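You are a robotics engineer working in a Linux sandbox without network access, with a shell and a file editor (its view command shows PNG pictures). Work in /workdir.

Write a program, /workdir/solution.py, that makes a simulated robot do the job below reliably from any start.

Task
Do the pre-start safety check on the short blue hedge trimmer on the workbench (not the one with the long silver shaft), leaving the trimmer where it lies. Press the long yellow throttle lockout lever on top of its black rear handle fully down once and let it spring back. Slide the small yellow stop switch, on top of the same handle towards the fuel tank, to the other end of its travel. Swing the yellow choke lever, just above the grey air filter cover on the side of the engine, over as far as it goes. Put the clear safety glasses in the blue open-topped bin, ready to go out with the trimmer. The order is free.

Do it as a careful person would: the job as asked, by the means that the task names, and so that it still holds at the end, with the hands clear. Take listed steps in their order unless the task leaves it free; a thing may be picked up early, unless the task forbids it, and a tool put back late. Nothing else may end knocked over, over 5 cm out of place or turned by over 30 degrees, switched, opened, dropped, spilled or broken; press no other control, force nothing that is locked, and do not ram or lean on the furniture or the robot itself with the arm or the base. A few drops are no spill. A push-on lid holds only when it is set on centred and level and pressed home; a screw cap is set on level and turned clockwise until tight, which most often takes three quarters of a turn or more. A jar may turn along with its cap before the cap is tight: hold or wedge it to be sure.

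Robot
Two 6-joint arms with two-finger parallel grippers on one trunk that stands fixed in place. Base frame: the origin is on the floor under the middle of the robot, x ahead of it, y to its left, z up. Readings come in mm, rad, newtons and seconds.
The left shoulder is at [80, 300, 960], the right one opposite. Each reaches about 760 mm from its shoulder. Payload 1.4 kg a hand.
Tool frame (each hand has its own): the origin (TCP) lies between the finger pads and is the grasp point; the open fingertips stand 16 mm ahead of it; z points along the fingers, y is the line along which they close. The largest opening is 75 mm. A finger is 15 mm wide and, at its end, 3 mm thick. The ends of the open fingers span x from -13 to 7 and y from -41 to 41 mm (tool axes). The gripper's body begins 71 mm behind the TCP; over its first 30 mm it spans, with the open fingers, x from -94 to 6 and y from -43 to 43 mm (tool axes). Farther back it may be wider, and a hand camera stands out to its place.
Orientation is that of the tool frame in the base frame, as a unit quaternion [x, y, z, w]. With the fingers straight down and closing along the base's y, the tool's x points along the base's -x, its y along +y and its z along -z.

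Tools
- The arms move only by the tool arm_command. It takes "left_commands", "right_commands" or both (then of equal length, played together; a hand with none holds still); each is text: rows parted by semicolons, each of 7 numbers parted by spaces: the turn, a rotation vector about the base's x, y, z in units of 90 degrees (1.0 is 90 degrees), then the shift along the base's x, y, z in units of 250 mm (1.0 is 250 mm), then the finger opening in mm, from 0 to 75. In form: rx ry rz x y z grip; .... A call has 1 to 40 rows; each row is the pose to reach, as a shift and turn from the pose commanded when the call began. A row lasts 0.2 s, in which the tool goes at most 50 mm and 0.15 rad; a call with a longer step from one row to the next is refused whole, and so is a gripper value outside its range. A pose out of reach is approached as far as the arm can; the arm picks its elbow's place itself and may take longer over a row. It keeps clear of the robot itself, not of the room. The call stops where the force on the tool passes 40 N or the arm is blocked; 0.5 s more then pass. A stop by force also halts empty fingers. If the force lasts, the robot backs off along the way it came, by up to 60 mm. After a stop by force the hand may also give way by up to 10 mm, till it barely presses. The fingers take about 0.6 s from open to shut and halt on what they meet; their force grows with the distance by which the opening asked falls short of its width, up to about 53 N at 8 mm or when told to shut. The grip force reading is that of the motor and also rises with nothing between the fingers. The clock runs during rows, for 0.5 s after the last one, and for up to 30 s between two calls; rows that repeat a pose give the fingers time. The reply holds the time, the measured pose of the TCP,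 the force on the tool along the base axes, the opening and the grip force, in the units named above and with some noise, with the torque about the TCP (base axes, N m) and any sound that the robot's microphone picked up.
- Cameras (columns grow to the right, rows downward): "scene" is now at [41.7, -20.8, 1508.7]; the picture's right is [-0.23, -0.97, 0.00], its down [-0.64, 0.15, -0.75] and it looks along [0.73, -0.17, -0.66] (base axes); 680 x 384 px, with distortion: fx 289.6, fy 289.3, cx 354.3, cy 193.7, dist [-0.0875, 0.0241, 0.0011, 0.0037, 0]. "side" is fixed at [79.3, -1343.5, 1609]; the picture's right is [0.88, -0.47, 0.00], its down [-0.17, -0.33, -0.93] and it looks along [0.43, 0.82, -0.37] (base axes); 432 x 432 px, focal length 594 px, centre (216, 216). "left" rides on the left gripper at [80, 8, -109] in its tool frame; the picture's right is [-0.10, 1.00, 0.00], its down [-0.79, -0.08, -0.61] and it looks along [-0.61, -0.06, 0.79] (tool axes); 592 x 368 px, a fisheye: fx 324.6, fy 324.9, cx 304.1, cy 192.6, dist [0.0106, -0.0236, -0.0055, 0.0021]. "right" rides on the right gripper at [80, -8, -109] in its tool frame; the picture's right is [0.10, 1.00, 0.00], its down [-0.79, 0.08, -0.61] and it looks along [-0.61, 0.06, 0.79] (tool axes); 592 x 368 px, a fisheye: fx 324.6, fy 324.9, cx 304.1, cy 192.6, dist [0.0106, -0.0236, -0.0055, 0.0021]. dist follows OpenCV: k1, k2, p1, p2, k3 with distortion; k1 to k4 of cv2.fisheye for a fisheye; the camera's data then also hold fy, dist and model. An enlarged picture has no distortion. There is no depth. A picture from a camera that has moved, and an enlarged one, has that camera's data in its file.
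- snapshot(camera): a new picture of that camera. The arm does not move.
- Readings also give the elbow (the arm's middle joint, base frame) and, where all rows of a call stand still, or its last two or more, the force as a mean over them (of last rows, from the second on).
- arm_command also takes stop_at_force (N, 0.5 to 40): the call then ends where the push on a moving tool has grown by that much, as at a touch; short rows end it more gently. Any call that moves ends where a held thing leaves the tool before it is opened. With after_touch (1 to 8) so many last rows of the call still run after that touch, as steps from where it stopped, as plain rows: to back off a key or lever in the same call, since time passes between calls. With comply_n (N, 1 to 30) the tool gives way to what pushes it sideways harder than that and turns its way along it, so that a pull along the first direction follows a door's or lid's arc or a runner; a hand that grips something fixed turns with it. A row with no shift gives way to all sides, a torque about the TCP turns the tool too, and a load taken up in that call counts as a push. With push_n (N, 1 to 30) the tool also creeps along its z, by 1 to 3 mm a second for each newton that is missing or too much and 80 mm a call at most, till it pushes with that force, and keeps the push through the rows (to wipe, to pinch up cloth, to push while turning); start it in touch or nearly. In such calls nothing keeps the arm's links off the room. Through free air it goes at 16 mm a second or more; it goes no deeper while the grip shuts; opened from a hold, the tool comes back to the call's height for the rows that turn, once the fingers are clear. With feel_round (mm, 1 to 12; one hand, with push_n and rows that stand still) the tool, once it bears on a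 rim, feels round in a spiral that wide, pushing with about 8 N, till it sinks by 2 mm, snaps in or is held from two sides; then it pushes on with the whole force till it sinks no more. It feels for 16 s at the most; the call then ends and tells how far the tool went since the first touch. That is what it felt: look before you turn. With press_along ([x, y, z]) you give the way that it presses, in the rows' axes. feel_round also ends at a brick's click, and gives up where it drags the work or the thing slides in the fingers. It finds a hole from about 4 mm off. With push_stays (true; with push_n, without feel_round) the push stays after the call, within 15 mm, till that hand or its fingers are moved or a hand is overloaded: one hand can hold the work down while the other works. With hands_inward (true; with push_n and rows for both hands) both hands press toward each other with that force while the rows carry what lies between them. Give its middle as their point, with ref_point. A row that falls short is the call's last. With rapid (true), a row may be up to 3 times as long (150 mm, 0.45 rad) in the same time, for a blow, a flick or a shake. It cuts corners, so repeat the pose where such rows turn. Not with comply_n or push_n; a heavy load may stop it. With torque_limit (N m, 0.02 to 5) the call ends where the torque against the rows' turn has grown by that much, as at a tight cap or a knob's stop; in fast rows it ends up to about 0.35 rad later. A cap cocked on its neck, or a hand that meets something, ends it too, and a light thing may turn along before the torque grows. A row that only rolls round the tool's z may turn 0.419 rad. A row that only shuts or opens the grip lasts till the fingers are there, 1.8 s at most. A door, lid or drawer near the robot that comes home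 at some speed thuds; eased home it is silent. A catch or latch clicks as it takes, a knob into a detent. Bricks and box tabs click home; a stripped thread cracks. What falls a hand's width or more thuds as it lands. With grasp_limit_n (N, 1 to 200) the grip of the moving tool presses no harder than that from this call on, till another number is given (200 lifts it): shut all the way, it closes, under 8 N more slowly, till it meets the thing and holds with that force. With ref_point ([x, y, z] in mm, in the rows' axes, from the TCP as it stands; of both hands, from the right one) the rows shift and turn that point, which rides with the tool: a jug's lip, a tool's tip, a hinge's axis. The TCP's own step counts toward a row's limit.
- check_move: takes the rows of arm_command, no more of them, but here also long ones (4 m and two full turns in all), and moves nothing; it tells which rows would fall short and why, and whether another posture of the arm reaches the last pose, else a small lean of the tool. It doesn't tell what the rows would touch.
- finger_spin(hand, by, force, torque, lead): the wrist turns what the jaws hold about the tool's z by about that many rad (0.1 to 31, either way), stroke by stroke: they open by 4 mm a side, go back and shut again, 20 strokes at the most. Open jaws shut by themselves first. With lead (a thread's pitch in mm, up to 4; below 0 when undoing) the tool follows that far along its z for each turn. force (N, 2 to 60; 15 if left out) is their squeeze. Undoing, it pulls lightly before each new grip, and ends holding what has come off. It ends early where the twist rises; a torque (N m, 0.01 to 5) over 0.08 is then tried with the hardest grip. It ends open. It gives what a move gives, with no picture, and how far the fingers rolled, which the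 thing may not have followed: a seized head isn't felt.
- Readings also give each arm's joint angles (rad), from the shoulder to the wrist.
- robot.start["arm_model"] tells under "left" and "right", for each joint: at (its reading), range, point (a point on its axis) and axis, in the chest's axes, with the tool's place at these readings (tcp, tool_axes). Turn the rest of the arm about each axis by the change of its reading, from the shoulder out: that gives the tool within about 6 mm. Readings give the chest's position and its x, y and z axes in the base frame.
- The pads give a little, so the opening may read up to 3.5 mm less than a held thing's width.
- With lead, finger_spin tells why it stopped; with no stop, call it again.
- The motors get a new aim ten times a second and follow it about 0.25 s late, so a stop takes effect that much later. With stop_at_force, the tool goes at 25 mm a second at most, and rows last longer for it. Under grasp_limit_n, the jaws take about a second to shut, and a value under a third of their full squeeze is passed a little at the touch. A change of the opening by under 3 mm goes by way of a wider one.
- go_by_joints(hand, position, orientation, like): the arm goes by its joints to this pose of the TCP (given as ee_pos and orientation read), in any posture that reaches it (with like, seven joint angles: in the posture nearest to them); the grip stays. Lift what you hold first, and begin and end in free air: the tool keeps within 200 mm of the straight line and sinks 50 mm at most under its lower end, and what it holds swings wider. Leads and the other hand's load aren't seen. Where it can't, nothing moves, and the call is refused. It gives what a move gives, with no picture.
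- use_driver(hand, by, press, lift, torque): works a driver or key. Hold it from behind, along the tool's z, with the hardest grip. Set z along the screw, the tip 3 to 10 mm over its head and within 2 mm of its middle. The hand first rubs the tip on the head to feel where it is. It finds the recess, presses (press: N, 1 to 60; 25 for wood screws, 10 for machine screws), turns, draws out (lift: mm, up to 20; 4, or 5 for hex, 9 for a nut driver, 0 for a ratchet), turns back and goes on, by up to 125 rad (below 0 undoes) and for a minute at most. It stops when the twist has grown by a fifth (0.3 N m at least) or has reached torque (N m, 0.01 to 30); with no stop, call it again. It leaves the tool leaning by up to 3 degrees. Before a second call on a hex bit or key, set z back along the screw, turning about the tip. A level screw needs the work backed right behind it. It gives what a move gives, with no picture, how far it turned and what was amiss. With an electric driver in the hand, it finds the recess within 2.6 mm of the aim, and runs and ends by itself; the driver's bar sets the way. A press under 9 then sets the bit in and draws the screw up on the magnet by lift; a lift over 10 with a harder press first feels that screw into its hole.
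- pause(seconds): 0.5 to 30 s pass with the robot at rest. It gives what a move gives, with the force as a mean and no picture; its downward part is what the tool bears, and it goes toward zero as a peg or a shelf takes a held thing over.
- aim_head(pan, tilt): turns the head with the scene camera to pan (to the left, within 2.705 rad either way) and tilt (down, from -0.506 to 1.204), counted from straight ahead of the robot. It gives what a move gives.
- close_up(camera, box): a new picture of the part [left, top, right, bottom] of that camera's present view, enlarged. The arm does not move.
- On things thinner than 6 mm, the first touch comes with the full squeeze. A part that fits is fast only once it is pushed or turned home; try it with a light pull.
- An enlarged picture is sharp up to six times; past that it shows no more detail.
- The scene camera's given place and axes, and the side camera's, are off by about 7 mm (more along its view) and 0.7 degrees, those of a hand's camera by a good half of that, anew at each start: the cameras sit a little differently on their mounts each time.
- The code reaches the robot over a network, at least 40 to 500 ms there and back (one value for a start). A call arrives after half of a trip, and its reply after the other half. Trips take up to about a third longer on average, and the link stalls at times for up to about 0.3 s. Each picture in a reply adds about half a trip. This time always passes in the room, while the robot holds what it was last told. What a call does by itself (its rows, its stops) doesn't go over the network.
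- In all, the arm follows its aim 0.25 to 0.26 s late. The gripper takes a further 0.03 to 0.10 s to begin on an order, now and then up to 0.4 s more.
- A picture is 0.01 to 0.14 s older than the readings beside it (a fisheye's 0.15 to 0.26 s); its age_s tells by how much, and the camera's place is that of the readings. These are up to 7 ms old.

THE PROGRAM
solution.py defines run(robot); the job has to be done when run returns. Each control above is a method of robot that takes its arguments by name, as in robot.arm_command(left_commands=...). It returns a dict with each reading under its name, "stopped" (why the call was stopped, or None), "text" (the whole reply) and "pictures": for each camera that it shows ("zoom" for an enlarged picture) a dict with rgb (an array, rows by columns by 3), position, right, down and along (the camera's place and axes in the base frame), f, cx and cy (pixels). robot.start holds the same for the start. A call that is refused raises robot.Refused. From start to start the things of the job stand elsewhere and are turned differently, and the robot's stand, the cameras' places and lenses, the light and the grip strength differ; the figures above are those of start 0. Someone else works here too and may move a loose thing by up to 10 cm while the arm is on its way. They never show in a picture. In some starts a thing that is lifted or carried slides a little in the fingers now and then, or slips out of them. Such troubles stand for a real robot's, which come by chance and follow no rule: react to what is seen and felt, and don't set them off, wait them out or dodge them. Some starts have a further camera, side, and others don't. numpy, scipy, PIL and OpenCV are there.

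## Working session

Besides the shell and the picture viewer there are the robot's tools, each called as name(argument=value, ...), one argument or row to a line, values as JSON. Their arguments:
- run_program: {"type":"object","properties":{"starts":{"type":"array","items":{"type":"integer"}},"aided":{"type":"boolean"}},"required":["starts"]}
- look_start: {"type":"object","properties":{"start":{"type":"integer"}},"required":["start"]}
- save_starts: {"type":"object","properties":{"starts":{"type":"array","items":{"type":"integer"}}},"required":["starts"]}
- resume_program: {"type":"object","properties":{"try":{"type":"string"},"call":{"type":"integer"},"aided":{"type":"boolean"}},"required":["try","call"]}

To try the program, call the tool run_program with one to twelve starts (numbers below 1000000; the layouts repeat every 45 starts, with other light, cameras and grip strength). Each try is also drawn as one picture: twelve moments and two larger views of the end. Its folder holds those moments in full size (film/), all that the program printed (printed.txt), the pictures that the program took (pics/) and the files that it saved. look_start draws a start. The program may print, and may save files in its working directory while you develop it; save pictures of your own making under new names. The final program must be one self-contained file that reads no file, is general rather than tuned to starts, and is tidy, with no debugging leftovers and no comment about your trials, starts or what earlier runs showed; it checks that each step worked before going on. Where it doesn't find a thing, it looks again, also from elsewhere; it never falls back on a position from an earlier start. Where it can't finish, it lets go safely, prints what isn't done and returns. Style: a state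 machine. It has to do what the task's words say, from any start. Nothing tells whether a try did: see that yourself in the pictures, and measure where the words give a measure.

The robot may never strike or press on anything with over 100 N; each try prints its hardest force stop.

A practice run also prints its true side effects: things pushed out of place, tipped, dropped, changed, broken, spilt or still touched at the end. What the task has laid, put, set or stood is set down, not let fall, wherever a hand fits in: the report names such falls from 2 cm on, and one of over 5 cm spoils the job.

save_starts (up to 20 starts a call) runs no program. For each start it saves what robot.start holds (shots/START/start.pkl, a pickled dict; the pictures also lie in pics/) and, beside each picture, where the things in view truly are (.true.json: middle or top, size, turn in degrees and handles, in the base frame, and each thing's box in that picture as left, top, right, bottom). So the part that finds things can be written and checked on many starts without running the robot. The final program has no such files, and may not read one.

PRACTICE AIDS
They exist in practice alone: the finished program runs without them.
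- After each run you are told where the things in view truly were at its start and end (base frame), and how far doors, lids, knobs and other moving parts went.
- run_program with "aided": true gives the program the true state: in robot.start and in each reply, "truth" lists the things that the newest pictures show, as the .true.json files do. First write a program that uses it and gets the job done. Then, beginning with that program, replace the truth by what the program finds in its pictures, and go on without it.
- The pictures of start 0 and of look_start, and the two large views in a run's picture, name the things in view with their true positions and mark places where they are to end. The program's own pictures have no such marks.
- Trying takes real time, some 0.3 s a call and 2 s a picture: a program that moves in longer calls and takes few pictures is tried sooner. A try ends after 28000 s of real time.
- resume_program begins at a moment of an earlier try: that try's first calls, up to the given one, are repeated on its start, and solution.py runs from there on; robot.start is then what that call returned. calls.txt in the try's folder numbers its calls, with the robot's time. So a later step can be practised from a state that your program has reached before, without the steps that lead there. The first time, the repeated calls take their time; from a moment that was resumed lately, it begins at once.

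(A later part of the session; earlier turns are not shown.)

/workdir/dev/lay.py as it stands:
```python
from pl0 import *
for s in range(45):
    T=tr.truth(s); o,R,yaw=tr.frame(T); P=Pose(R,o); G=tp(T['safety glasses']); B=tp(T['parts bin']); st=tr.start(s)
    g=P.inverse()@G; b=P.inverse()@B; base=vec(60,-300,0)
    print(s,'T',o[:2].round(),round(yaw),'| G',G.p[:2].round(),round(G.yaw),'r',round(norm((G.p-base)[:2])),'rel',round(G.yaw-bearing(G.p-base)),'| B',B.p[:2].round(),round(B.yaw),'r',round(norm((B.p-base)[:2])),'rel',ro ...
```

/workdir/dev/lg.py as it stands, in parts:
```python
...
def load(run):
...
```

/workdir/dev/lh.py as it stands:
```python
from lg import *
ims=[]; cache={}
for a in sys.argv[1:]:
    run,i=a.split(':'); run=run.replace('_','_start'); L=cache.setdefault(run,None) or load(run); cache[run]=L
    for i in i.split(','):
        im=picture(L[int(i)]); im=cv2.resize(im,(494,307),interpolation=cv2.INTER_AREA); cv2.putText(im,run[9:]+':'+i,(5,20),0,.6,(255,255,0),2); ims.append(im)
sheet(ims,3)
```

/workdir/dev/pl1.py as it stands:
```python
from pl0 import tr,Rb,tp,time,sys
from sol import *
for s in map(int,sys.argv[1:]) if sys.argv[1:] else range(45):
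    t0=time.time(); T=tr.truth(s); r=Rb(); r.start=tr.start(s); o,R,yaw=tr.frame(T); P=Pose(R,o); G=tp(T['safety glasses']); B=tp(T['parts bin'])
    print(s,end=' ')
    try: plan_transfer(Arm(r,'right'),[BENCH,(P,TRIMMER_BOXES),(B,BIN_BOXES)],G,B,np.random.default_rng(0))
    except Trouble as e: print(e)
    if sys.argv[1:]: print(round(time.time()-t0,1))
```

View /workdir/runs/027_start44/film.png

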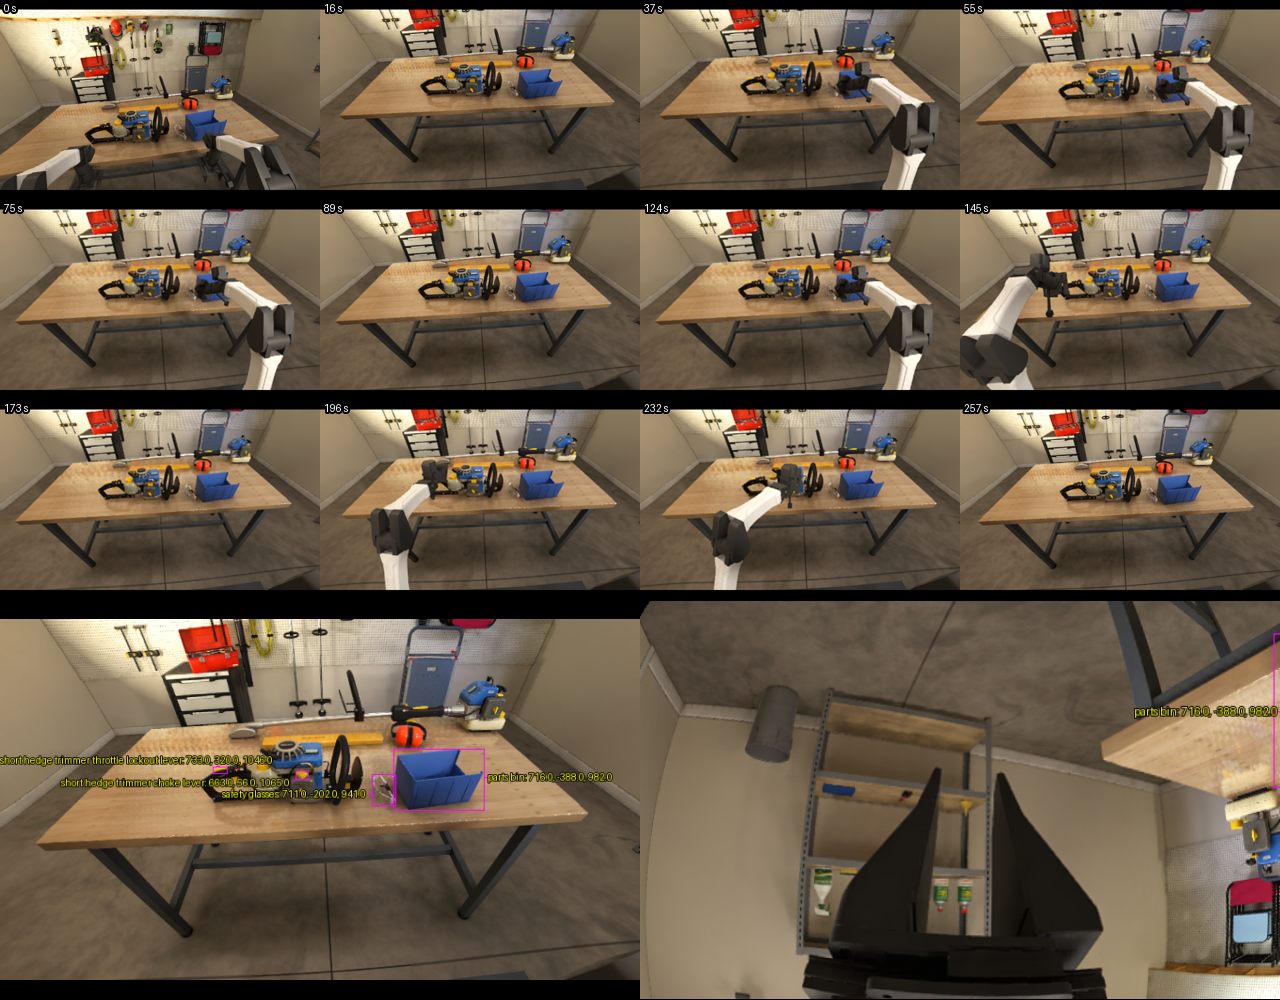

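```bash
cd /workdir/dev; python3 lay.py | sed 's/\. */ /g; s/  */ /g'
```

```text
0 T [690 54 ] 0 | G [ 502 -185 ] 76 r 457 rel 61 | B [ 656 -563 ] -96 r 651 rel -72 | inT [-188 -239 ] [ -34 -617 ] True
1 T [690 140 ] 0 | G [ 547 -215 ] -177 r 494 rel -187 | B [ 610 -404 ] 38 r 560 rel 49 | inT [-143 -355 ] [ -80 -544 ] True
2 T [690 170 ] 0 | G [ 541 -123 ] 93 r 513 rel 73 | B [ 599 -405 ] -40 r 549 rel -29 | inT [-149 -293 ] [ -91 -575 ] True
3 T [590 201 ] 0 | G [ 431 -153 ] 175 r 399 rel 153 | B [ 494 -311 ] -108 r 434 rel -107 | inT [-159 -354 ] [ -96 -512 ] True
4 T [690 210 ] 0 | G [528 -68 ] -103 r 522 rel -129 | B [ 614 -343 ] 124 r 556 rel 128 | inT [-162 -278 ] [ -76 -553 ] True
5 T [590 32 ] 0 | G [ 410 -226 ] -67 r 358 rel -79 | B [ 545 -572 ] -12 r 556 rel 17 | inT [-180 -258 ] [ -45 -604 ] True
6 T [690 187 ] 0 | G [515 -66 ] -65 r 512 rel -92 | B [ 646 -426 ] 63 r 599 rel 75 | inT [-175 -253 ] [ -44 -613 ] True
7 T [740 69 ] 0 | G [ 588 -116 ] 86 r 559 rel 67 | B [ 626 -400 ] -49 r 575 rel -39 | inT [-152 -185 ] [-114 -469 ] True
8 T [590 165 ] 0 | G [ 412 -128 ] 61 r 392 rel 35 | B [ 621 -302 ] 151 r 561 rel 151 | inT [-178 -293 ] [ 31 -467 ] True
9 T [690 125 ] 0 | G [498 -90 ] 74 r 486 rel 48 | B [ 673 -403 ] -71 r 622 rel -61 | inT [-192 -215 ] [ -17 -528 ] True
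10 T [690 145 ] 0 | G [ 567 -247 ] -171 r 510 rel -177 | B [ 699 -420 ] -110 r 650 rel -99 | inT [-123 -392 ] [ 9 -565 ] True
11 T [590 122 ] 0 | G [ 460 -188 ] -90 r 415 rel -106 | B [ 519 -402 ] -92 r 470 rel -79 | inT [-130 -310 ] [ -71 -524 ] True
12 T [640 -1 ] 0 | G [ 502 -357 ] 174 r 446 rel 181 | B [ 548 -526 ] 180 r 538 rel 205 | inT [-138 -356 ] [ -92 -525 ] True
13 T [690 153 ] 0 | G [ 561 -157 ] -90 r 521 rel -106 | B [ 598 -358 ] 114 r 541 rel 120 | inT [-129 -310 ] [ -92 -511 ] True
14 T [590 24 ] 0 | G [ 389 -211 ] -91 r 341 rel -106 | B [ 489 -496 ] -113 r 472 rel -88 | inT [-201 -235 ] [-101 -520 ] True
15 T [ 580 -537 ] -45 | G [ 300 -580 ] 23 r 369 rel 72 | B [ 167 -877 ] 112 r 587 rel 191 | inT [-168 -228 ] [ -52 -532 ] True
16 T [540 94 ] 0 | G [ 411 -216 ] -90 r 361 rel -103 | B [ 533 -445 ] -116 r 495 rel -99 | inT [-129 -310 ] [ -7 -539 ] True
17 T [590 106 ] 0 | G [ 431 -154 ] 89 r 399 rel 68 | B [ 542 -413 ] -99 r 495 rel -86 | inT [-159 -260 ] [ -48 -519 ] True
18 T [627 380 ] 0 | G [498 70 ] -90 r 573 rel -130 | B [ 638 -194 ] -146 r 588 rel -156 | inT [-129 -310 ] [ 11 -574 ] True
19 T [540 130 ] 0 | G [ 384 -192 ] 83 r 342 rel 65 | B [ 554 -453 ] 168 r 517 rel 185 | inT [-156 -322 ] [ 14 -583 ] True
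20 T [590 37 ] 0 | G [ 418 -156 ] -69 r 386 rel -91 | B [ 545 -547 ] 158 r 544 rel 185 | inT [-172 -193 ] [ -45 -584 ] True
21 T [590 37 ] 0 | G [ 428 -244 ] -92 r 372 rel -101 | B [ 480 -533 ] -166 r 480 rel -137 | inT [-162 -281 ] [-110 -570 ] True
22 T [590 63 ] 0 | G [ 461 -247 ] -90 r 404 rel -98 | B [ 471 -534 ] -43 r 473 rel -13 | inT [-129 -310 ] [-119 -597 ] True
23 T [740 158 ] 0 | G [ 552 -105 ] 73 r 529 rel 51 | B [ 773 -396 ] 109 r 719 rel 117 | inT [-188 -263 ] [ 33 -554 ] True
24 T [690 123 ] 0 | G [ 494 -108 ] -97 r 475 rel -121 | B [ 714 -461 ] -15 r 674 rel -1 | inT [-196 -231 ] [ 24 -584 ] True
25 T [549 130 ] 0 | G [ 420 -180 ] -90 r 379 rel -108 | B [ 617 -391 ] 39 r 564 rel 48 | inT [-129 -310 ] [ 68 -521 ] True
26 T [590 84 ] 0 | G [413 -95 ] 59 r 408 rel 29 | B [ 576 -458 ] -84 r 540 rel -67 | inT [-177 -179 ] [ -14 -542 ] True
27 T [590 149 ] 0 | G [ 413 -141 ] -73 r 387 rel -97 | B [ 525 -398 ] -94 r 475 rel -82 | inT [-177 -290 ] [ -65 -547 ] True
28 T [740 197 ] 0 | G [ 566 -120 ] -116 r 537 rel -136 | B [ 727 -383 ] 157 r 672 rel 164 | inT [-174 -317 ] [ -13 -580 ] True
29 T [640 217 ] 0 | G [486 -69 ] -96 r 485 rel -124 | B [ 609 -337 ] 46 r 550 rel 50 | inT [-154 -286 ] [ -31 -554 ] True
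30 T [690 241 ] 0 | G [513 -75 ] 61 r 506 rel 35 | B [ 703 -361 ] -156 r 646 rel -151 | inT [-177 -316 ] [ 13 -602 ] True
31 T [740 3 ] 0 | G [ 557 -389 ] -103 r 505 rel -93 | B [ 734 -474 ] -173 r 696 rel -159 | inT [-183 -392 ] [ -6 -477 ] True
32 T [690 227 ] 0 | G [512 -67 ] 121 r 509 rel 94 | B [ 668 -340 ] 61 r 609 rel 65 | inT [-178 -294 ] [ -22 -567 ] True
33 T [640 204 ] 0 | G [ 463 -117 ] -113 r 443 rel -137 | B [ 607 -318 ] 95 r 547 rel 97 | inT [-177 -321 ] [ -33 -522 ] True
34 T [640 33 ] 0 | G [ 457 -208 ] 86 r 408 rel 73 | B [ 559 -546 ] -138 r 556 rel -112 | inT [-183 -241 ] [ -81 -579 ] True
35 T [590 145 ] 0 | G [426 -73 ] -110 r 431 rel -142 | B [ 587 -408 ] 154 r 538 rel 166 | inT [-164 -218 ] [ -3 -553 ] True
36 T [740 198 ] 0 | G [549 10 ] 103 r 579 rel 71 | B [ 751 -378 ] -146 r 695 rel -140 | inT [-191 -188 ] [ 11 -576 ] True
37 T [590 217 ] 0 | G [429 -16 ] -80 r 466 rel -118 | B [ 525 -313 ] 53 r 465 rel 55 | inT [-161 -233 ] [ -65 -530 ] True
38 T [525 180 ] 0 | G [ 435 -178 ] -5 r 394 rel -23 | B [ 535 -354 ] 88 r 478 rel 94 | inT [ -90 -358 ] [ 10 -534 ] True
39 T [640 217 ] 0 | G [511 -93 ] -90 r 496 rel -115 | B [ 603 -340 ] 52 r 544 rel 56 | inT [-129 -310 ] [ -37 -557 ] True
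40 T [590 218 ] 0 | G [ 564 -145 ] -179 r 527 rel -196 | B [ 579 -320 ] -60 r 519 rel -58 | inT [ -26 -363 ] [ -11 -538 ] True
41 T [540 203 ] 0 | G [349 -97 ] 92 r 353 rel 57 | B [ 569 -373 ] 50 r 514 rel 58 | inT [-191 -300 ] [ 29 -576 ] True
42 T [590 66 ] 0 | G [ 427 -208 ] -96 r 378 rel -110 | B [ 487 -484 ] -115 r 465 rel -92 | inT [-163 -274 ] [-103 -550 ] True
43 T [690 161 ] 0 | G [513 -92 ] 112 r 498 rel 87 | B [ 668 -405 ] -42 r 617 rel -32 | inT [-177 -253 ] [ -22 -566 ] True
44 T [733 180 ] 0 | G [ 711 -202 ] -169 r 658 rel -178 | B [ 716 -388 ] 6 r 662 rel 14 | inT [ -22 -382 ] [ -17 -568 ] True
```

```bash
cd /workdir/dev; time python3 pl1.py | sed 's/  */ /g' | cut -c1-170; cat /workdir/shots/44/pics/*scene*.true.json | python3 -c "
import json,sys
for t in json.load(sys.stdin)['things']: print({k:v for k,v in t.items() if k!='box'})"
```

```text
0 plan 1304 37 [4, 3, 12, 7, 25, 6] x=-29 lean=0 q=[1, 22, 90, 40, -37, -48] -> fall=-1 low=2 tilt=9 clear=14 q=[-27, 50, 50, 32, -11, -21]
1 plan 779 12 [15, 14, 14, 12, 11, 12] x=44 lean=0 q=[9, 23, 84, 45, -12, -22] -> fall=5 low=1 tilt=16 clear=12 q=[-7, 48, 40, 65, 1, 34]
2 plan 1237 13 [10, 4, 5, 15, 7, 21] x=-44 lean=0 q=[7, 33, 73, 43, -35, -45] -> fall=-0 low=0 tilt=16 clear=14 q=[-23, 36, 75, 26, -38, -49]
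3 plan 1731 21 [4, 4, 4, 4, 8, 16] x=44 lean=0 q=[26, 3, 110, 37, 0, 0] -> fall=-1 low=2 tilt=9 clear=16 q=[0, 4, 109, 33, -6, 7]
4 plan 805 33 [27, 31, 29, 41, 38, 31] x=29 lean=10 q=[21, 36, 65, 61, -26, -72] -> fall=15 low=0 tilt=34 clear=11 q=[-5, 47, 43, 62, 11, 90]
5 plan 799 43 [14, 11, 12, 16, 9, 11] x=-44 lean=0 q=[-2, 9, 111, 56, -30, 98] -> fall=4 low=0 tilt=35 clear=17 q=[-27, 54, 38, 61, 1, -101]
6 plan 613 40 [38, 30, 41, 36, 38, 40] x=53 lean=10 q=[23, 35, 67, 51, 16, 48] -> fall=15 low=2 tilt=29 clear=6 q=[-15, 49, 43, 46, -26, -62]
7 plan 1142 8 [19, 48, 51, 51, 49, 42] x=-53 lean=20 q=[13, 27, 88, 17, -11, -37] -> fall=-0 low=2 tilt=9 clear=17 q=[-20, 37, 71, 27, -26, -33]
8 plan 679 17 [15, 16, 15, 14, 14, 25] x=-53 lean=0 q=[21, 0, 113, 37, -1, -1] -> fall=8 low=0 tilt=19 clear=14 q=[-6, 51, 34, 66, -13, -60]
9 plan 1198 32 [4, 4, 2, 6, 4, 9] x=-29 lean=0 q=[15, 22, 92, 30, -28, -32] -> fall=-1 low=2 tilt=9 clear=14 q=[-14, 42, 63, 25, -7, -16]
10 plan 1339 17 [3, 0, 5, 4, 4, 2] x=0 lean=0 q=[8, 23, 92, 20, -1, -1] -> fall=-1 low=2 tilt=8 clear=15 q=[-12, 57, 34, 44, -16, -4]
11 plan 1680 18 [18, 16, 24, 11, 20, 10] x=29 lean=10 q=[12, 17, 91, 61, 14, 84] -> fall=-0 low=2 tilt=9 clear=16 q=[-11, 47, 43, 74, 6, -12]
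12 plan 1161 17 [3, 4, 4, 0, 2, 6] x=0 lean=0 q=[-5, 9, 109, 16, 1, 1] -> fall=-0 low=2 tilt=7 clear=15 q=[-14, 45, 52, 57, 36, 60]
13 plan 857 22 [22, 22, 28, 31, 33, 21] x=44 lean=10 q=[25, 39, 70, 58, 29, -97] -> fall=6 low=1 tilt=46 clear=7 q=[-9, 33, 78, 30, -8, 87]
14 plan 1682 42 [13, 7, 12, 7, 5, 6] x=-29 lean=0 q=[7, -1, 117, 41, -40, -56] -> fall=-0 low=1 tilt=8 clear=12 q=[-28, 11, 107, 18, -16, -4]
15 plan 698 16 [18, 28, 40, 25, 36, 37] x=53 lean=20 q=[-29, 8, 109, 42, 45, 89] -> fall=0 low=2 tilt=11 clear=15 q=[-68, 58, 32, 51, 33, 47]
16 plan 1626 28 [10, 18, 10, 20, 24, 11] x=53 lean=0 q=[18, 4, 111, 45, 42, 62] -> fall=5 low=1 tilt=23 clear=13 q=[-14, 39, 62, 43, 20, -8]
17 plan 1636 12 [4, 7, 4, 21, 24, 19] x=-44 lean=0 q=[5, 6, 110, 32, -34, -43] -> fall=-0 low=2 tilt=8 clear=14 q=[-9, 14, 103, 23, 29, 20]
18 plan 993 25 [0, 22, 17, 19, 21, 42] x=0 lean=0 q=[34, 49, 47, 55, -36, -46] -> fall=-1 low=2 tilt=10 clear=15 q=[19, 54, 38, 50, 25, 44]
19 plan 1196 28 [18, 19, 17, 15, 18, 16] x=-53 lean=0 q=[5, -3, 115, 44, -19, -36] -> fall=9 low=1 tilt=18 clear=11 q=[-26, 52, 32, 75, -22, -79]
20 plan 1022 36 [9, 26, 16, 20, 9, 16] x=-29 lean=0 q=[20, 16, 92, 63, -29, -72] -> fall=3 low=0 tilt=26 clear=16 q=[-28, 54, 34, 65, 13, 75]
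21 plan 1627 41 [10, 12, 16, 20, 10, 6] x=0 lean=10 q=[10, 8, 102, 57, -13, -78] -> fall=-1 low=2 tilt=9 clear=16 q=[-29, 40, 55, 68, 4, 43]
22 plan 1438 29 [13, 9, 8, 21, 9, 12] x=29 lean=10 q=[2, 15, 93, 58, 12, 75] -> fall=0 low=2 tilt=11 clear=15 q=[-27, 43, 50, 73, -8, -74]
23 plan 189 35 [62, 60, 65, 68, 74, 74] x=53 lean=30 q=[26, 40, 63, 46, -13, -86] -> fall=33 low=0 tilt=56 clear=7 q=[-9, 59, 33, 19, 5, -19]
24 plan 272 39 [57, 66, 66, 62, 70, 71] x=53 lean=20 q=[10, 25, 83, 53, -7, 70] -> fall=35 low=3 tilt=62 clear=6 q=[-11, 55, 33, 30, 9, -11]
25 plan 729 30 [27, 26, 31, 28, 28, 22] x=53 lean=0 q=[17, 13, 97, 59, 28, 65] -> fall=12 low=3 tilt=21 clear=6 q=[-10, 45, 49, 44, 2, -27]
26 plan 1479 22 [4, 4, 4, 10, 5, 8] x=-44 lean=0 q=[25, -6, 125, 16, -2, -2] -> fall=-0 low=2 tilt=10 clear=15 q=[-22, 20, 99, 9, -7, -14]
27 plan 1664 39 [11, 20, 9, 14, 11, 10] x=-29 lean=10 q=[31, 13, 96, 55, -8, -59] -> fall=-0 low=2 tilt=7 clear=15 q=[-13, 46, 45, 75, -7, -1]
28 plan 296 28 [56, 64, 59, 61, 60, 63] x=53 lean=20 q=[10, 33, 71, 56, -1, 87] -> fall=35 low=3 tilt=61 clear=6 q=[-8, 55, 33, 32, 14, -9]
29 plan 806 32 [32, 38, 37, 30, 40, 20] x=29 lean=10 q=[22, 28, 76, 60, -28, -78] -> fall=7 low=1 tilt=19 clear=10 q=[-2, 51, 35, 70, 0, 40]
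30 plan 732 20 [42, 40, 40, 40, 41, 49] x=-29 lean=0 q=[21, 33, 70, 49, -11, -20] -> fall=36 low=1 tilt=82 clear=13 q=[16, 50, 60, 12, 53, -80]
31 plan 231 38 [56, 64, 54, 58, 61, 63] x=53 lean=10 q=[-14, 33, 70, 50, 17, 48] -> fall=38 low=2 tilt=54 clear=6 q=[-9, 62, 32, 13, 19, -36]
32 plan 578 38 [36, 20, 48, 44, 33, 46] x=53 lean=0 q=[42, 37, 66, 51, 39, 53] -> fall=15 low=0 tilt=29 clear=15 q=[-4, 52, 33, 56, -6, 36]
33 plan 830 32 [14, 26, 24, 15, 38, 38] x=29 lean=0 q=[12, 19, 93, 51, -42, -66] -> fall=9 low=1 tilt=21 clear=9 q=[-5, 35, 63, 52, -17, 2]
34 plan 1470 36 [9, 4, 12, 16, 16, 8] x=-53 lean=0 q=[-4, 7, 110, 31, -34, -42] -> fall=-0 low=2 tilt=8 clear=17 q=[-17, 34, 74, 42, 42, 40]
35 plan 935 31 [17, 24, 12, 25, 26, 21] x=0 lean=10 q=[37, 24, 82, 57, 0, -34] -> fall=5 low=0 tilt=25 clear=14 q=[-12, 54, 32, 70, 8, 92]
36 plan 725 26 [57, 47, 46, 52, 50, 58] x=-29 lean=10 q=[23, 53, 40, 55, -35, -57] -> fall=35 low=0 tilt=85 clear=14 q=[9, 42, 78, -8, 24, -94]
37 plan 1117 37 [12, 15, 26, 10, 30, 23] x=0 lean=10 q=[41, 29, 73, 61, -8, -60] -> fall=-1 low=1 tilt=12 clear=11 q=[-5, 50, 38, 75, -1, 42]
38 plan 1053 17 [16, 15, 11, 15, 14, 29] x=-44 lean=0 q=[26, 8, 102, 54, 26, 59] -> fall=7 low=2 tilt=16 clear=14 q=[-6, 24, 78, 55, 10, -11]
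39 plan 849 24 [32, 33, 39, 32, 38, 47] x=44 lean=20 q=[19, 25, 82, 50, 10, 78] -> fall=14 low=1 tilt=22 clear=11 q=[-7, 50, 36, 59, -10, -35]
40 plan 1496 9 [11, 10, 13, 13, 5, 14] x=53 lean=0 q=[15, 18, 98, 22, -17, -18] -> fall=-0 low=2 tilt=10 clear=15 q=[-15, 34, 72, 61, -48, -61]
41 plan 940 41 [14, 31, 24, 28, 14, 27] x=-29 lean=0 q=[24, 6, 106, 49, -23, -47] -> fall=6 low=1 tilt=14 clear=7 q=[-5, 44, 46, 76, 17, 22]
42 plan 1663 39 [15, 6, 11, 14, 17, 20] x=0 lean=10 q=[17, 9, 100, 55, -10, -67] -> fall=-0 low=2 tilt=9 clear=15 q=[-25, 41, 53, 69, -8, 5]
43 plan 887 35 [4, 14, 27, 42, 32, 47] x=-53 lean=0 q=[10, 36, 69, 51, -39, -55] -> fall=-0 low=2 tilt=11 clear=17 q=[-20, 58, 34, 46, -36, -44]
44 plan 301 3 [74, 75, 82] x=53 lean=30 q=[8, 38, 74, 16, -12, -48] -> fall=46 low=5 tilt=62 clear=6 q=[-10, 52, 34, 46, -6, 84]
{'name': 'short hedge trimmer throttle lockout lever', 'centre': [733.0, 320.0, 1046.0], 'handles': [[733.0, 332.0, 1054.0]], 'moves': 'turns', 'axis': [-1.0, 0.0, 0.0], 'pivot': [733.0, 285.0, 1046.0], 'now': -0.0, 'shut_open': [0.0, 9.0]}
{'name': 'short hedge trimmer choke lever', 'centre': [671.0, 49.0, 1065.0], 'handles': [[665.0, 38.0, 1068.0]], 'moves': 'turns', 'axis': [0.0, 0.0, -1.0], 'pivot': [675.0, 63.0, 1059.0], 'now': 0.0, 'shut_open': [0.0, 45.0]}
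{'name': 'safety glasses', 'centre': [711.0, -202.0, 941.0], 'size': [144.0, 41.0, 43.0], 'yaw': -169.0, 'tilt': 0, 'foot_top_z': [920.0, 963.0]}
{'name': 'parts bin', 'centre': [716.0, -388.0, 982.0], 'size': [150.0, 235.0, 125.0], 'yaw': 6.0, 'tilt': 0, 'foot_top_z': [920.0, 1045.0], 'handles': [[729.0, -502.0, 985.0]]}
{'name': 'safety glasses right temple', 'centre': [712.0, -226.0, 947.0], 'handles': [[716.0, -226.0, 952.0]], 'moves': 'turns', 'axis': [0.0, 0.0, -1.0], 'pivot': [649.0, -236.0, 954.0], 'now': -0.0, 'shut_open': [0.0, 88.0]}
{'name': 'safety glasses left temple', 'centre': [722.0, -231.0, 947.0], 'handles': [[717.0, -233.0, 952.0]], 'moves': 'turns', 'axis': [0.0, 0.0, 1.0], 'pivot': [784.0, -216.0, 954.0], 'now': -0.0, 'shut_open': [0.0, 88.0]}
{'name': 'short hedge trimmer primer bulb', 'centre': [675.0, 108.0, 995.0], 'handles': [[666.0, 108.0, 995.0]], 'moves': 'slides', 'axis': [1.0, 0.0, 0.0], 'now': -0.0, 'shut_open': [0.0, 6.0]}
{'name': 'short hedge trimmer throttle trigger', 'centre': [733.0, 282.0, 1012.0], 'handles': [[733.0, 287.0, 1003.0]], 'moves': 'turns', 'axis': [1.0, 0.0, 0.0], 'pivot': [733.0, 262.0, 1024.0], 'now': -0.0, 'shut_open': [0.0, 22.0]}
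{'name': 'short hedge trimmer filter cover knob', 'centre': [629.0, 55.0, 1023.0], 'handles': [[625.0, 55.0, 1023.0]], 'moves': 'turns', 'axis': [-1.0, 0.0, 0.0], 'pivot': [635.0, 55.0, 1023.0], 'now': 0.0, 'shut_open': [0.0, 90.0]}
{'name': 'short hedge trimmer air filter cover', 'centre': [644.0, 55.0, 1024.0], 'handles': [[648.0, 21.0, 1023.0]], 'moves': 'turns', 'axis': [0.0, 0.0, -1.0], 'pivot': [663.0, 91.0, 920.0], 'now': 0.0, 'shut_open': [0.0, 100.0]}
{'name': 'short hedge trimmer fuel cap', 'centre': [733.0, 180.0, 1062.0], 'size': [48.0, 47.0, 21.0], 'yaw': -90.0, 'tilt': 0, 'foot_top_z': [1051.0, 1072.0]}
{'name': 'short hedge trimmer starter handle', 'centre': [688.0, 145.0, 1123.0], 'handles': [[687.0, 147.0, 1125.0]], 'moves': 'slides', 'axis': [-0.64, 0.64, 0.43], 'now': -0.0, 'shut_open': [0.0, 450.0]}
{'name': 'short hedge trimmer', 'centre': [735.0, 136.0, 1024.0], 'size': [536.0, 222.0, 208.0], 'yaw': -90.0, 'tilt': 0, 'foot_top_z': [920.0, 1128.0], 'handles': [[733.0, -78.0, 1117.0], [733.0, 330.0, 1029.0]]}
{'name': 'short hedge trimmer spark plug boot', 'centre': [698.0, -20.0, 1036.0], 'handles': [[698.0, -23.0, 1033.0]], 'moves': 'turns', 'axis': [-1.0, 0.0, 0.0], 'pivot': [703.0, -9.0, 1078.0], 'now': -0.0, 'shut_open': [0.0, 38.0]}
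real	2m0.211s
user	1m59.121s
sys	0m1.148s
```

```bash
cd /workdir/runs; for d in 027_start15 027_start7 027_start38 025_start2 025_start5; do echo == $d; grep -E "^plan|replan|release|^\[\(|load|gap|TROUBLE" $d/notes.txt | head -24 | cut -c1-150 | sed 's/\.0,/,/g; s/\.0\]/]/g'; done; cat 027_start23/printed.txt; cat ../dev/g2.py
```

```text
== 027_start15
plan 673 14 [19, 29, 41, 26, 37, 41] x=53 lean=20 q=[-28, 9, 109, 45, 46, 92] -> fall=-0 low=2 tilt=11 clear=15 q=[-67, 57, 34, 51, 36, 48]
 L4 g 0.83 j=13/5 tip=[81 49 69] gap=24
 L5 g 0.79 j=3/0 tip=[68 12 43] gap=24
 L6 g 0.74 j=1/1 tip=[ 55 -14  24] gap=24
TROUBLE the hand could not be lined up with the glasses
plan 668 29 [39, 42, 40, 38, 42, 40] x=-53 lean=0 q=[-69, -3, 120, 34, -35, -46] -> fall=33 low=1 tilt=48 clear=13 q=[-78, 50, 33, 59, -16, -92]
 L11 g 0.93 j=12/3 tip=[-83  34  67] gap=24
 L12 g 0.90 j=3/0 tip=[-69   8  42] gap=24
 L13 g 0.72 j=1/1 tip=[-49  -7  19] gap=24
gap 4.1
  load 4.1 [([296, -573, 994], 22, 9, [967, 1021]), ([167, -877, 982], 112, 0, [920, 1045])]
 L14 g 0.31 LOST j=3/3 tip=[-50  -5  17] gap=4
 L15 g held 0.72 j=4/5 tip=[-51  -5  17] gap=4
replan 31 x=-55 lean=0 q=None -> fall=26 low=1 tilt=41 clear=8 q=[-79, 52, 32, 58, -16, -88]
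 L16 b 0.74 j=23/3 tip=[  5  -5 213] gap=4
  load 3.7 [([203, -864, 1099], 24, 51, [1032, 1167]), ([167, -877, 982], 112, 0, [920, 1045])]
 L17 g 0.68 j=2/5 tip=[-51  -4  19] gap=4
replan 37 x=-54 lean=0 q=None -> fall=32 low=1 tilt=48 clear=6 q=[-78, 50, 32, 55, -11, -90]
  load 3.7 [([212, -888, 1066], 24, 52, [996, 1136]), ([167, -877, 982], 112, 0, [920, 1045])]
 L18 g 0.63 j=3/1 tip=[-48  -4  21] gap=4
 L19 b 0.57 j=11/1 tip=[-27 -10 177] gap=4
replan 38 x=-51 lean=0 q=None -> fall=33 low=1 tilt=49 clear=7 q=[-77, 49, 32, 56, -8, -90]
  load 3.7 [([205, -889, 1024], 27, 49, [955, 1094]), ([167, -877, 982], 112, 0, [920, 1045])]
 L20 g 0.64 j=0/0 tip=[-48  -4  21] gap=4
== 027_start7
plan 1142 10 [18, 25, 42, 50, 36, 38] x=-53 lean=20 q=[14, 26, 90, 16, -9, -36] -> fall=0 low=2 tilt=8 clear=15 q=[-20, 39, 67, 30, -26, -33]
 L4 g 0.88 j=15/5 tip=[-81  52  84] gap=24
 L5 g 0.88 j=6/1 tip=[-69  12  39] gap=24
 L6 g 0.86 j=1/0 tip=[-65  11  42] gap=24
 L7 g 0.77 j=5/4 tip=[-49 -14  18] gap=24
gap 7.8
  load 3.9 [([590, -120, 983], 82, 23, [950, 1016]), ([626, -400, 982], -49, 0, [920, 1045])]
 L8 g 0.50 LOST j=1/2 tip=[-48  -7  17] gap=4
 L9 g held 0.76 j=19/7 tip=[-66  -2  23] gap=4
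replan 0 x=-70 lean=0 q=None -> fall=-1 low=2 tilt=7 clear=18 q=[-19, 41, 60, 40, -24, -39]
 L10 b 0.87 j=19/5 tip=[  5 -48 197] gap=4
  load 3.6 [([610, -397, 1113], 59, 22, [1083, 1143]), ([626, -400, 982], -49, 0, [920, 1045])]
 L11 g 0.42 LOST j=2/1 tip=[-65  -4  25] gap=4
 L12 g held 0.62 j=12/17 tip=[-63  -2  35] gap=4
replan 1 x=-71 lean=0 q=None -> fall=0 low=2 tilt=7 clear=13 q=[-21, 38, 71, 28, -34, -40]
  load 3.6 [([617, -395, 1046], 66, 22, [1012, 1081]), ([626, -400, 982], -49, 0, [920, 1045])]
 L13 g 0.41 LOST j=1/2 tip=[-63  -1  35] gap=4
 L14 g held 0.76 j=16/11 tip=[-54  -6  22] gap=4
 L15 b 0.84 j=6/1 tip=[ 20 -36 125] gap=4
replan 0 x=-60 lean=0 q=None -> fall=-1 low=2 tilt=10 clear=15 q=[-20, 39, 70, 31, -29, -41]
  load 3.6 [([624, -403, 985], 62, 14, [957, 1013]), ([626, -400, 982], -49, 0, [920, 1045])]
 L16 g 0.69 j=0/0 tip=[-54  -6  22] gap=4
 L17 b 0.70 j=11/1 tip=[ 25 -44  63] gap=4
replan 0 x=-60 lean=0 q=None -> fall=-1 low=2 tilt=7 clear=14 q=[-19, 43, 60, 38, -26, -36]
== 027_start38
plan 1035 21 [16, 15, 11, 15, 30, 17] x=-44 lean=0 q=[27, 10, 100, 57, 27, 60] -> fall=7 low=2 tilt=16 clear=14 q=[-6, 25, 76, 55, 10, -11]
 L4 g 0.84 j=8/3 tip=[-82  11  82] gap=24
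 L5 g 0.84 j=2/0 tip=[-54   0  49] gap=24
 L6 g 0.84 j=3/1 tip=[-41  -9  16] gap=24
gap 3.8
  load 3.7 [([434, -182, 998], -9, 10, [966, 1030]), ([535, -354, 982], 88, 0, [920, 1045])]
 L7 g 0.77 j=1/4 tip=[-41 -10  17] gap=4
replan 8 x=-42 lean=0 q=None -> fall=7 low=0 tilt=15 clear=14 q=[-5, 27, 73, 59, 9, -15]
 L8 b 0.73 j=5/2 tip=[-28  72 184] gap=4
  load 3.7 [([494, -348, 1110], 32, 17, [1082, 1137]), ([535, -354, 982], 88, 0, [920, 1045])]
 L9 g 0.72 j=2/2 tip=[-40  -8  18] gap=4
replan 7 x=-42 lean=0 q=None -> fall=5 low=1 tilt=11 clear=11 q=[-5, 22, 82, 50, 11, -7]
  load 3.7 [([516, -355, 1044], 25, 14, [1018, 1070]), ([535, -354, 982], 88, 0, [920, 1045])]
 L10 g 0.72 j=0/1 tip=[-40  -8  18] gap=4
 L11 b 0.83 j=2/1 tip=[-29  55 119] gap=4
replan 7 x=-42 lean=0 q=None -> fall=4 low=0 tilt=11 clear=11 q=[-5, 22, 82, 50, 12, -5]
  load 3.7 [([523, -358, 1002], 22, 12, [972, 1032]), ([535, -354, 982], 88, 0, [920, 1045])]
 L12 b 0.57 j=1/1 tip=[-29  49  80] gap=4
replan 7 x=-42 lean=0 q=None -> fall=5 low=1 tilt=11 clear=11 q=[-5, 22, 82, 51, 11, -5]
release [-0.2  1.3 -4.3] 4.0
 L13 b 0.30 LOST j=3/1 tip=[-30  45  37] gap=4
[([526, -355, 957], 23, 12, [922, 992]), ([535, -354, 982], 88, 0, [920, 1045])]
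 L14 b 0.63 j=11/3 tip=[-23 107 201] gap=75
[([521, -355, 945], 17, 0, [924, 967]), ([535, -354, 982], 88, 0, [920, 1045])]
== 025_start2
plan 1186 10 [4, 4, 6, 4, 10, 49] x=-44 lean=0 q=[7, 32, 76, 44, -35, -46] -> fall=-1 low=2 tilt=7 clear=15 q=[-25, 39, 64, 44, -35, -50]
 L4 g 0.87 j=10/3 tip=[-88  25  71] gap=24
 L5 g 0.87 j=3/1 tip=[-64   2  42] gap=24
 L6 g 0.81 j=2/0 tip=[-42 -15  20] gap=24
gap 5.0
  load 5.0 [([546, -123, 993], 88, 6, [968, 1018]), ([599, -405, 982], -40, 0, [920, 1045])]
 L7 g 0.51 j=1/3 tip=[-38 -13  18] gap=5
replan 0 x=-44 lean=0 q=None -> fall=-0 low=2 tilt=8 clear=14 q=[-22, 37, 69, 34, -26, -39]
 L8 b 0.93 j=8/4 tip=[ 20 -35 174] gap=5
  load 5.0 [([598, -417, 1095], 51, 24, [1066, 1124]), ([599, -405, 982], -40, 0, [920, 1045])]
 L9 g 0.72 j=2/2 tip=[-38 -13  16] gap=5
replan 0 x=-43 lean=0 q=None -> fall=-0 low=2 tilt=9 clear=14 q=[-22, 38, 68, 34, -32, -43]
  load 5.0 [([612, -412, 1031], 57, 18, [1004, 1058]), ([599, -405, 982], -40, 0, [920, 1045])]
 L10 g 0.64 j=1/0 tip=[-37 -13  16] gap=5
 L11 b 0.73 j=5/1 tip=[ 35 -27 110] gap=5
replan 0 x=-43 lean=0 q=None -> fall=-0 low=2 tilt=10 clear=17 q=[-22, 35, 73, 30, -31, -41]
  load 5.0 [([612, -415, 988], 55, 15, [961, 1014]), ([599, -405, 982], -40, 0, [920, 1045])]
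 L12 g 0.67 j=1/1 tip=[-37 -14  15] gap=5
 L13 b 0.47 j=4/1 tip=[ 40 -29  69] gap=5
replan 0 x=-43 lean=0 q=None -> fall=-1 low=2 tilt=10 clear=15 q=[-23, 35, 75, 29, -33, -39]
release [-1.9 -0.9 -9.4] 5.0
 L14 b 0.67 j=9/2 tip=[ 30 -33  24] gap=5
[([611, -412, 951], 54, 10, [924, 977]), ([599, -405, 982], -39, 0, [920, 1045])]
 L15 b 0.62 j=16/5 tip=[ -62 -120  183] gap=75
== 025_start5
plan 879 42 [29, 33, 17, 25, 13, 32] x=-29 lean=10 q=[9, 3, 108, 60, 1, 95] -> fall=3 low=0 tilt=29 clear=14 q=[-32, 54, 33, 67, -18, -100]
 L4 g 0.85 j=14/2 tip=[-51 -40  95] gap=24
 L5 g 0.89 j=3/1 tip=[-34 -19  50] gap=24
 L6 g 0.78 j=4/2 tip=[-31 -11  18] gap=24
gap 4.5
  load 4.5 [([404, -229, 998], -73, 19, [967, 1030]), ([545, -572, 982], -12, 0, [920, 1045])]
 L7 g 0.97 j=6/6 tip=[-31 -12  14] gap=4
replan 4 x=-26 lean=0 q=None -> fall=3 low=0 tilt=27 clear=18 q=[-31, 55, 33, 68, -14, -100]
 L8 b 0.53 j=23/4 tip=[-40  -8 331] gap=4
  load 4.5 [([494, -535, 1237], 85, 56, [1199, 1274]), ([545, -572, 982], -12, 0, [920, 1045])]
 L9 g 0.93 j=3/2 tip=[-32 -11  16] gap=4
replan 3 x=-26 lean=0 q=None -> fall=3 low=0 tilt=26 clear=15 q=[-27, 55, 33, 67, -12, -93]
  load 4.5 [([570, -549, 1023], 84, 37, [989, 1057]), ([545, -572, 982], -12, 0, [920, 1045])]
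 L10 g 0.93 j=1/2 tip=[-31 -11  16] gap=4
 L11 b 0.30 LOST j=9/1 tip=[ 35  -7 106] gap=4
replan 4 x=-25 lean=0 q=None -> fall=3 low=0 tilt=27 clear=17 q=[-28, 55, 33, 68, -12, -94]
  load 4.5 [([566, -548, 980], 85, 32, [944, 1015]), ([545, -572, 982], -12, 0, [920, 1045])]
 L12 g 0.93 j=0/1 tip=[-31 -11  16] gap=4
 L13 b 0.27 LOST j=7/1 tip=[ 35 -11  62] gap=4
replan 4 x=-26 lean=0 q=None -> fall=3 low=0 tilt=28 clear=14 q=[-28, 56, 32, 67, -13, -94]
release [ -4.7   0.  -20. ] 4.5
 L14 b 0.27 LOST j=8/1 tip=[ 48 -15  41] gap=4
[([576, -555, 960], 85, 32, [925, 995]), ([545, -572, 982], -12, 0, [920, 1045])]
 L15 b 0.64 j=17/1 tip=[-115   43  201] gap=75
Trouble: the hand could not be lined up with the glasses.
Trouble: the hand could not be lined up with the glasses.
The whole job is done.
from lg import *
ims=[]
box=box_corners([69,16,31.5],[4.5,6,10.5])
for run,i,sx in (('027_start15',5,1),('027_start23',5,1),('027_start23',5,-1),('027_start23',3,1),('027_start31',4,1),('027_start31',4,-1),('027_start15',12,-1),('027_start38',4,-1)):
    d=load(run)[i]; v=d['v']; P=d['P']
    c=P(vec(58*sx,12,30)); p=v.project(c); w=int(85*v.pixels_per_mm(c))
    o=p-(w-1)/2; im=cv2.resize(cv2.getRectSubPix(v.rgb.astype(np.uint8),(w,w),p.tolist()),(360,360),interpolation=cv2.INTER_CUBIC); k=360/w
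    f=lambda q:tuple(((q-o+.5)*k).astype(int).tolist())
    for q in v.project(P(GLASSES_LINES)): cv2.circle(im,f(q),2,(255,0,0),-1)
    for q in v.project(P(LENS_FOOT)): cv2.circle(im,f(q),2,(0,200,0),-1)
    B=v.project(P(box*[sx,1,1]))
    for a in range(8):
        for b in (1,2,4):
            if not a&b: cv2.line(im,f(B[a]),f(B[a|b]),(255,0,255),1)
    ims.append(im[::-1,::-1] if v.fisheye else im)
sheet(ims,4)
```

```bash
cd /workdir/runs; for d in 027_start15 027_start7; do grep -A6 "^release" $d/notes.txt | cut -c1-150; done; tail -n +1 027_start23/calls.txt | grep -n "" | sed -n '60,100p' | cut -c1-150
```

```text
release [ 2.4  0.9 -0.5] 3.7
 L22 b 0.33 LOST j=2/1 tip=[-41  -5  96] gap=4
[([210.0, -893.0, 984.0], 32.0, 47, [915.0, 1053.0]), ([167.0, -877.0, 982.0], 112.0, 0, [920.0, 1045.0])]
  travel right 32 [211. 143.  79.]
 L23 b 0.59 j=18/6 tip=[104 -27 217] gap=75
  pale 4961 0.8
[([189.0, -914.0, 945.0], 31.0, 0, [924.0, 967.0]), ([167.0, -877.0, 982.0], 112.0, 0, [920.0, 1045.0])]
release [-1.4 -0.1 -3.6] 3.6
 L18 b 0.67 j=2/1 tip=[ 32 -32  27] gap=4
[([638.0, -400.0, 950.0], 59.0, 7, [924.0, 975.0]), ([626.0, -400.0, 982.0], -49.0, 0, [920.0, 1045.0])]
  travel right 16 [156. 111.  56.]
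 L19 b 0.53 j=19/2 tip=[-101  -71  219] gap=75
  pale 1469 0.8
[([640.0, -400.0, 945.0], 60.0, 0, [924.0, 967.0]), ([626.0, -400.0, 982.0], -49.0, 0, [920.0, 1045.0])]
60:60 98.8 s arm_command
61:61 98.8 s snapshot
62:62 100.9 s arm_command
63:63 101.0 s snapshot
64:64 102.9 s arm_command
65:65 106.5 s arm_command
66:66 108.1 s arm_command
67:67 108.2 s snapshot
68:68 113.7 s arm_command
69:69 117.8 s arm_command
70:70 117.8 s close_up
71:71 120.7 s arm_command
72:72 120.8 s snapshot
73:73 125.4 s arm_command
74:74 125.5 s snapshot
75:75 126.9 s arm_command
76:76 127.0 s snapshot
77:77 127.9 s arm_command
78:78 128.7 s arm_command
79:79 128.8 s snapshot
80:80 130.1 s arm_command
81:81 130.2 s snapshot
82:82 133.7 s arm_command
83:83 133.8 s snapshot
84:84 135.5 s arm_command
85:85 137.4 s arm_command
86:86 137.6 s snapshot
87:87 142.2 s arm_command
88:88 142.3 s snapshot
89:89 144.1 s arm_command
90:90 144.9 s arm_command
91:91 145.0 s snapshot
92:92 145.9 s arm_command
93:93 146.0 s snapshot
94:94 147.3 s arm_command
95:95 148.1 s arm_command
96:96 148.9 s arm_command
97:97 149.0 s snapshot
98:98 149.9 s arm_command
99:99 150.0 s snapshot
100:100 153.7 s arm_command
```

```bash
cd /workdir/dev; python3 lh.py 027_44:3,4,5,10,15,16 027_23:4,5,11
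```

```text
(921, 1482, 3)
```

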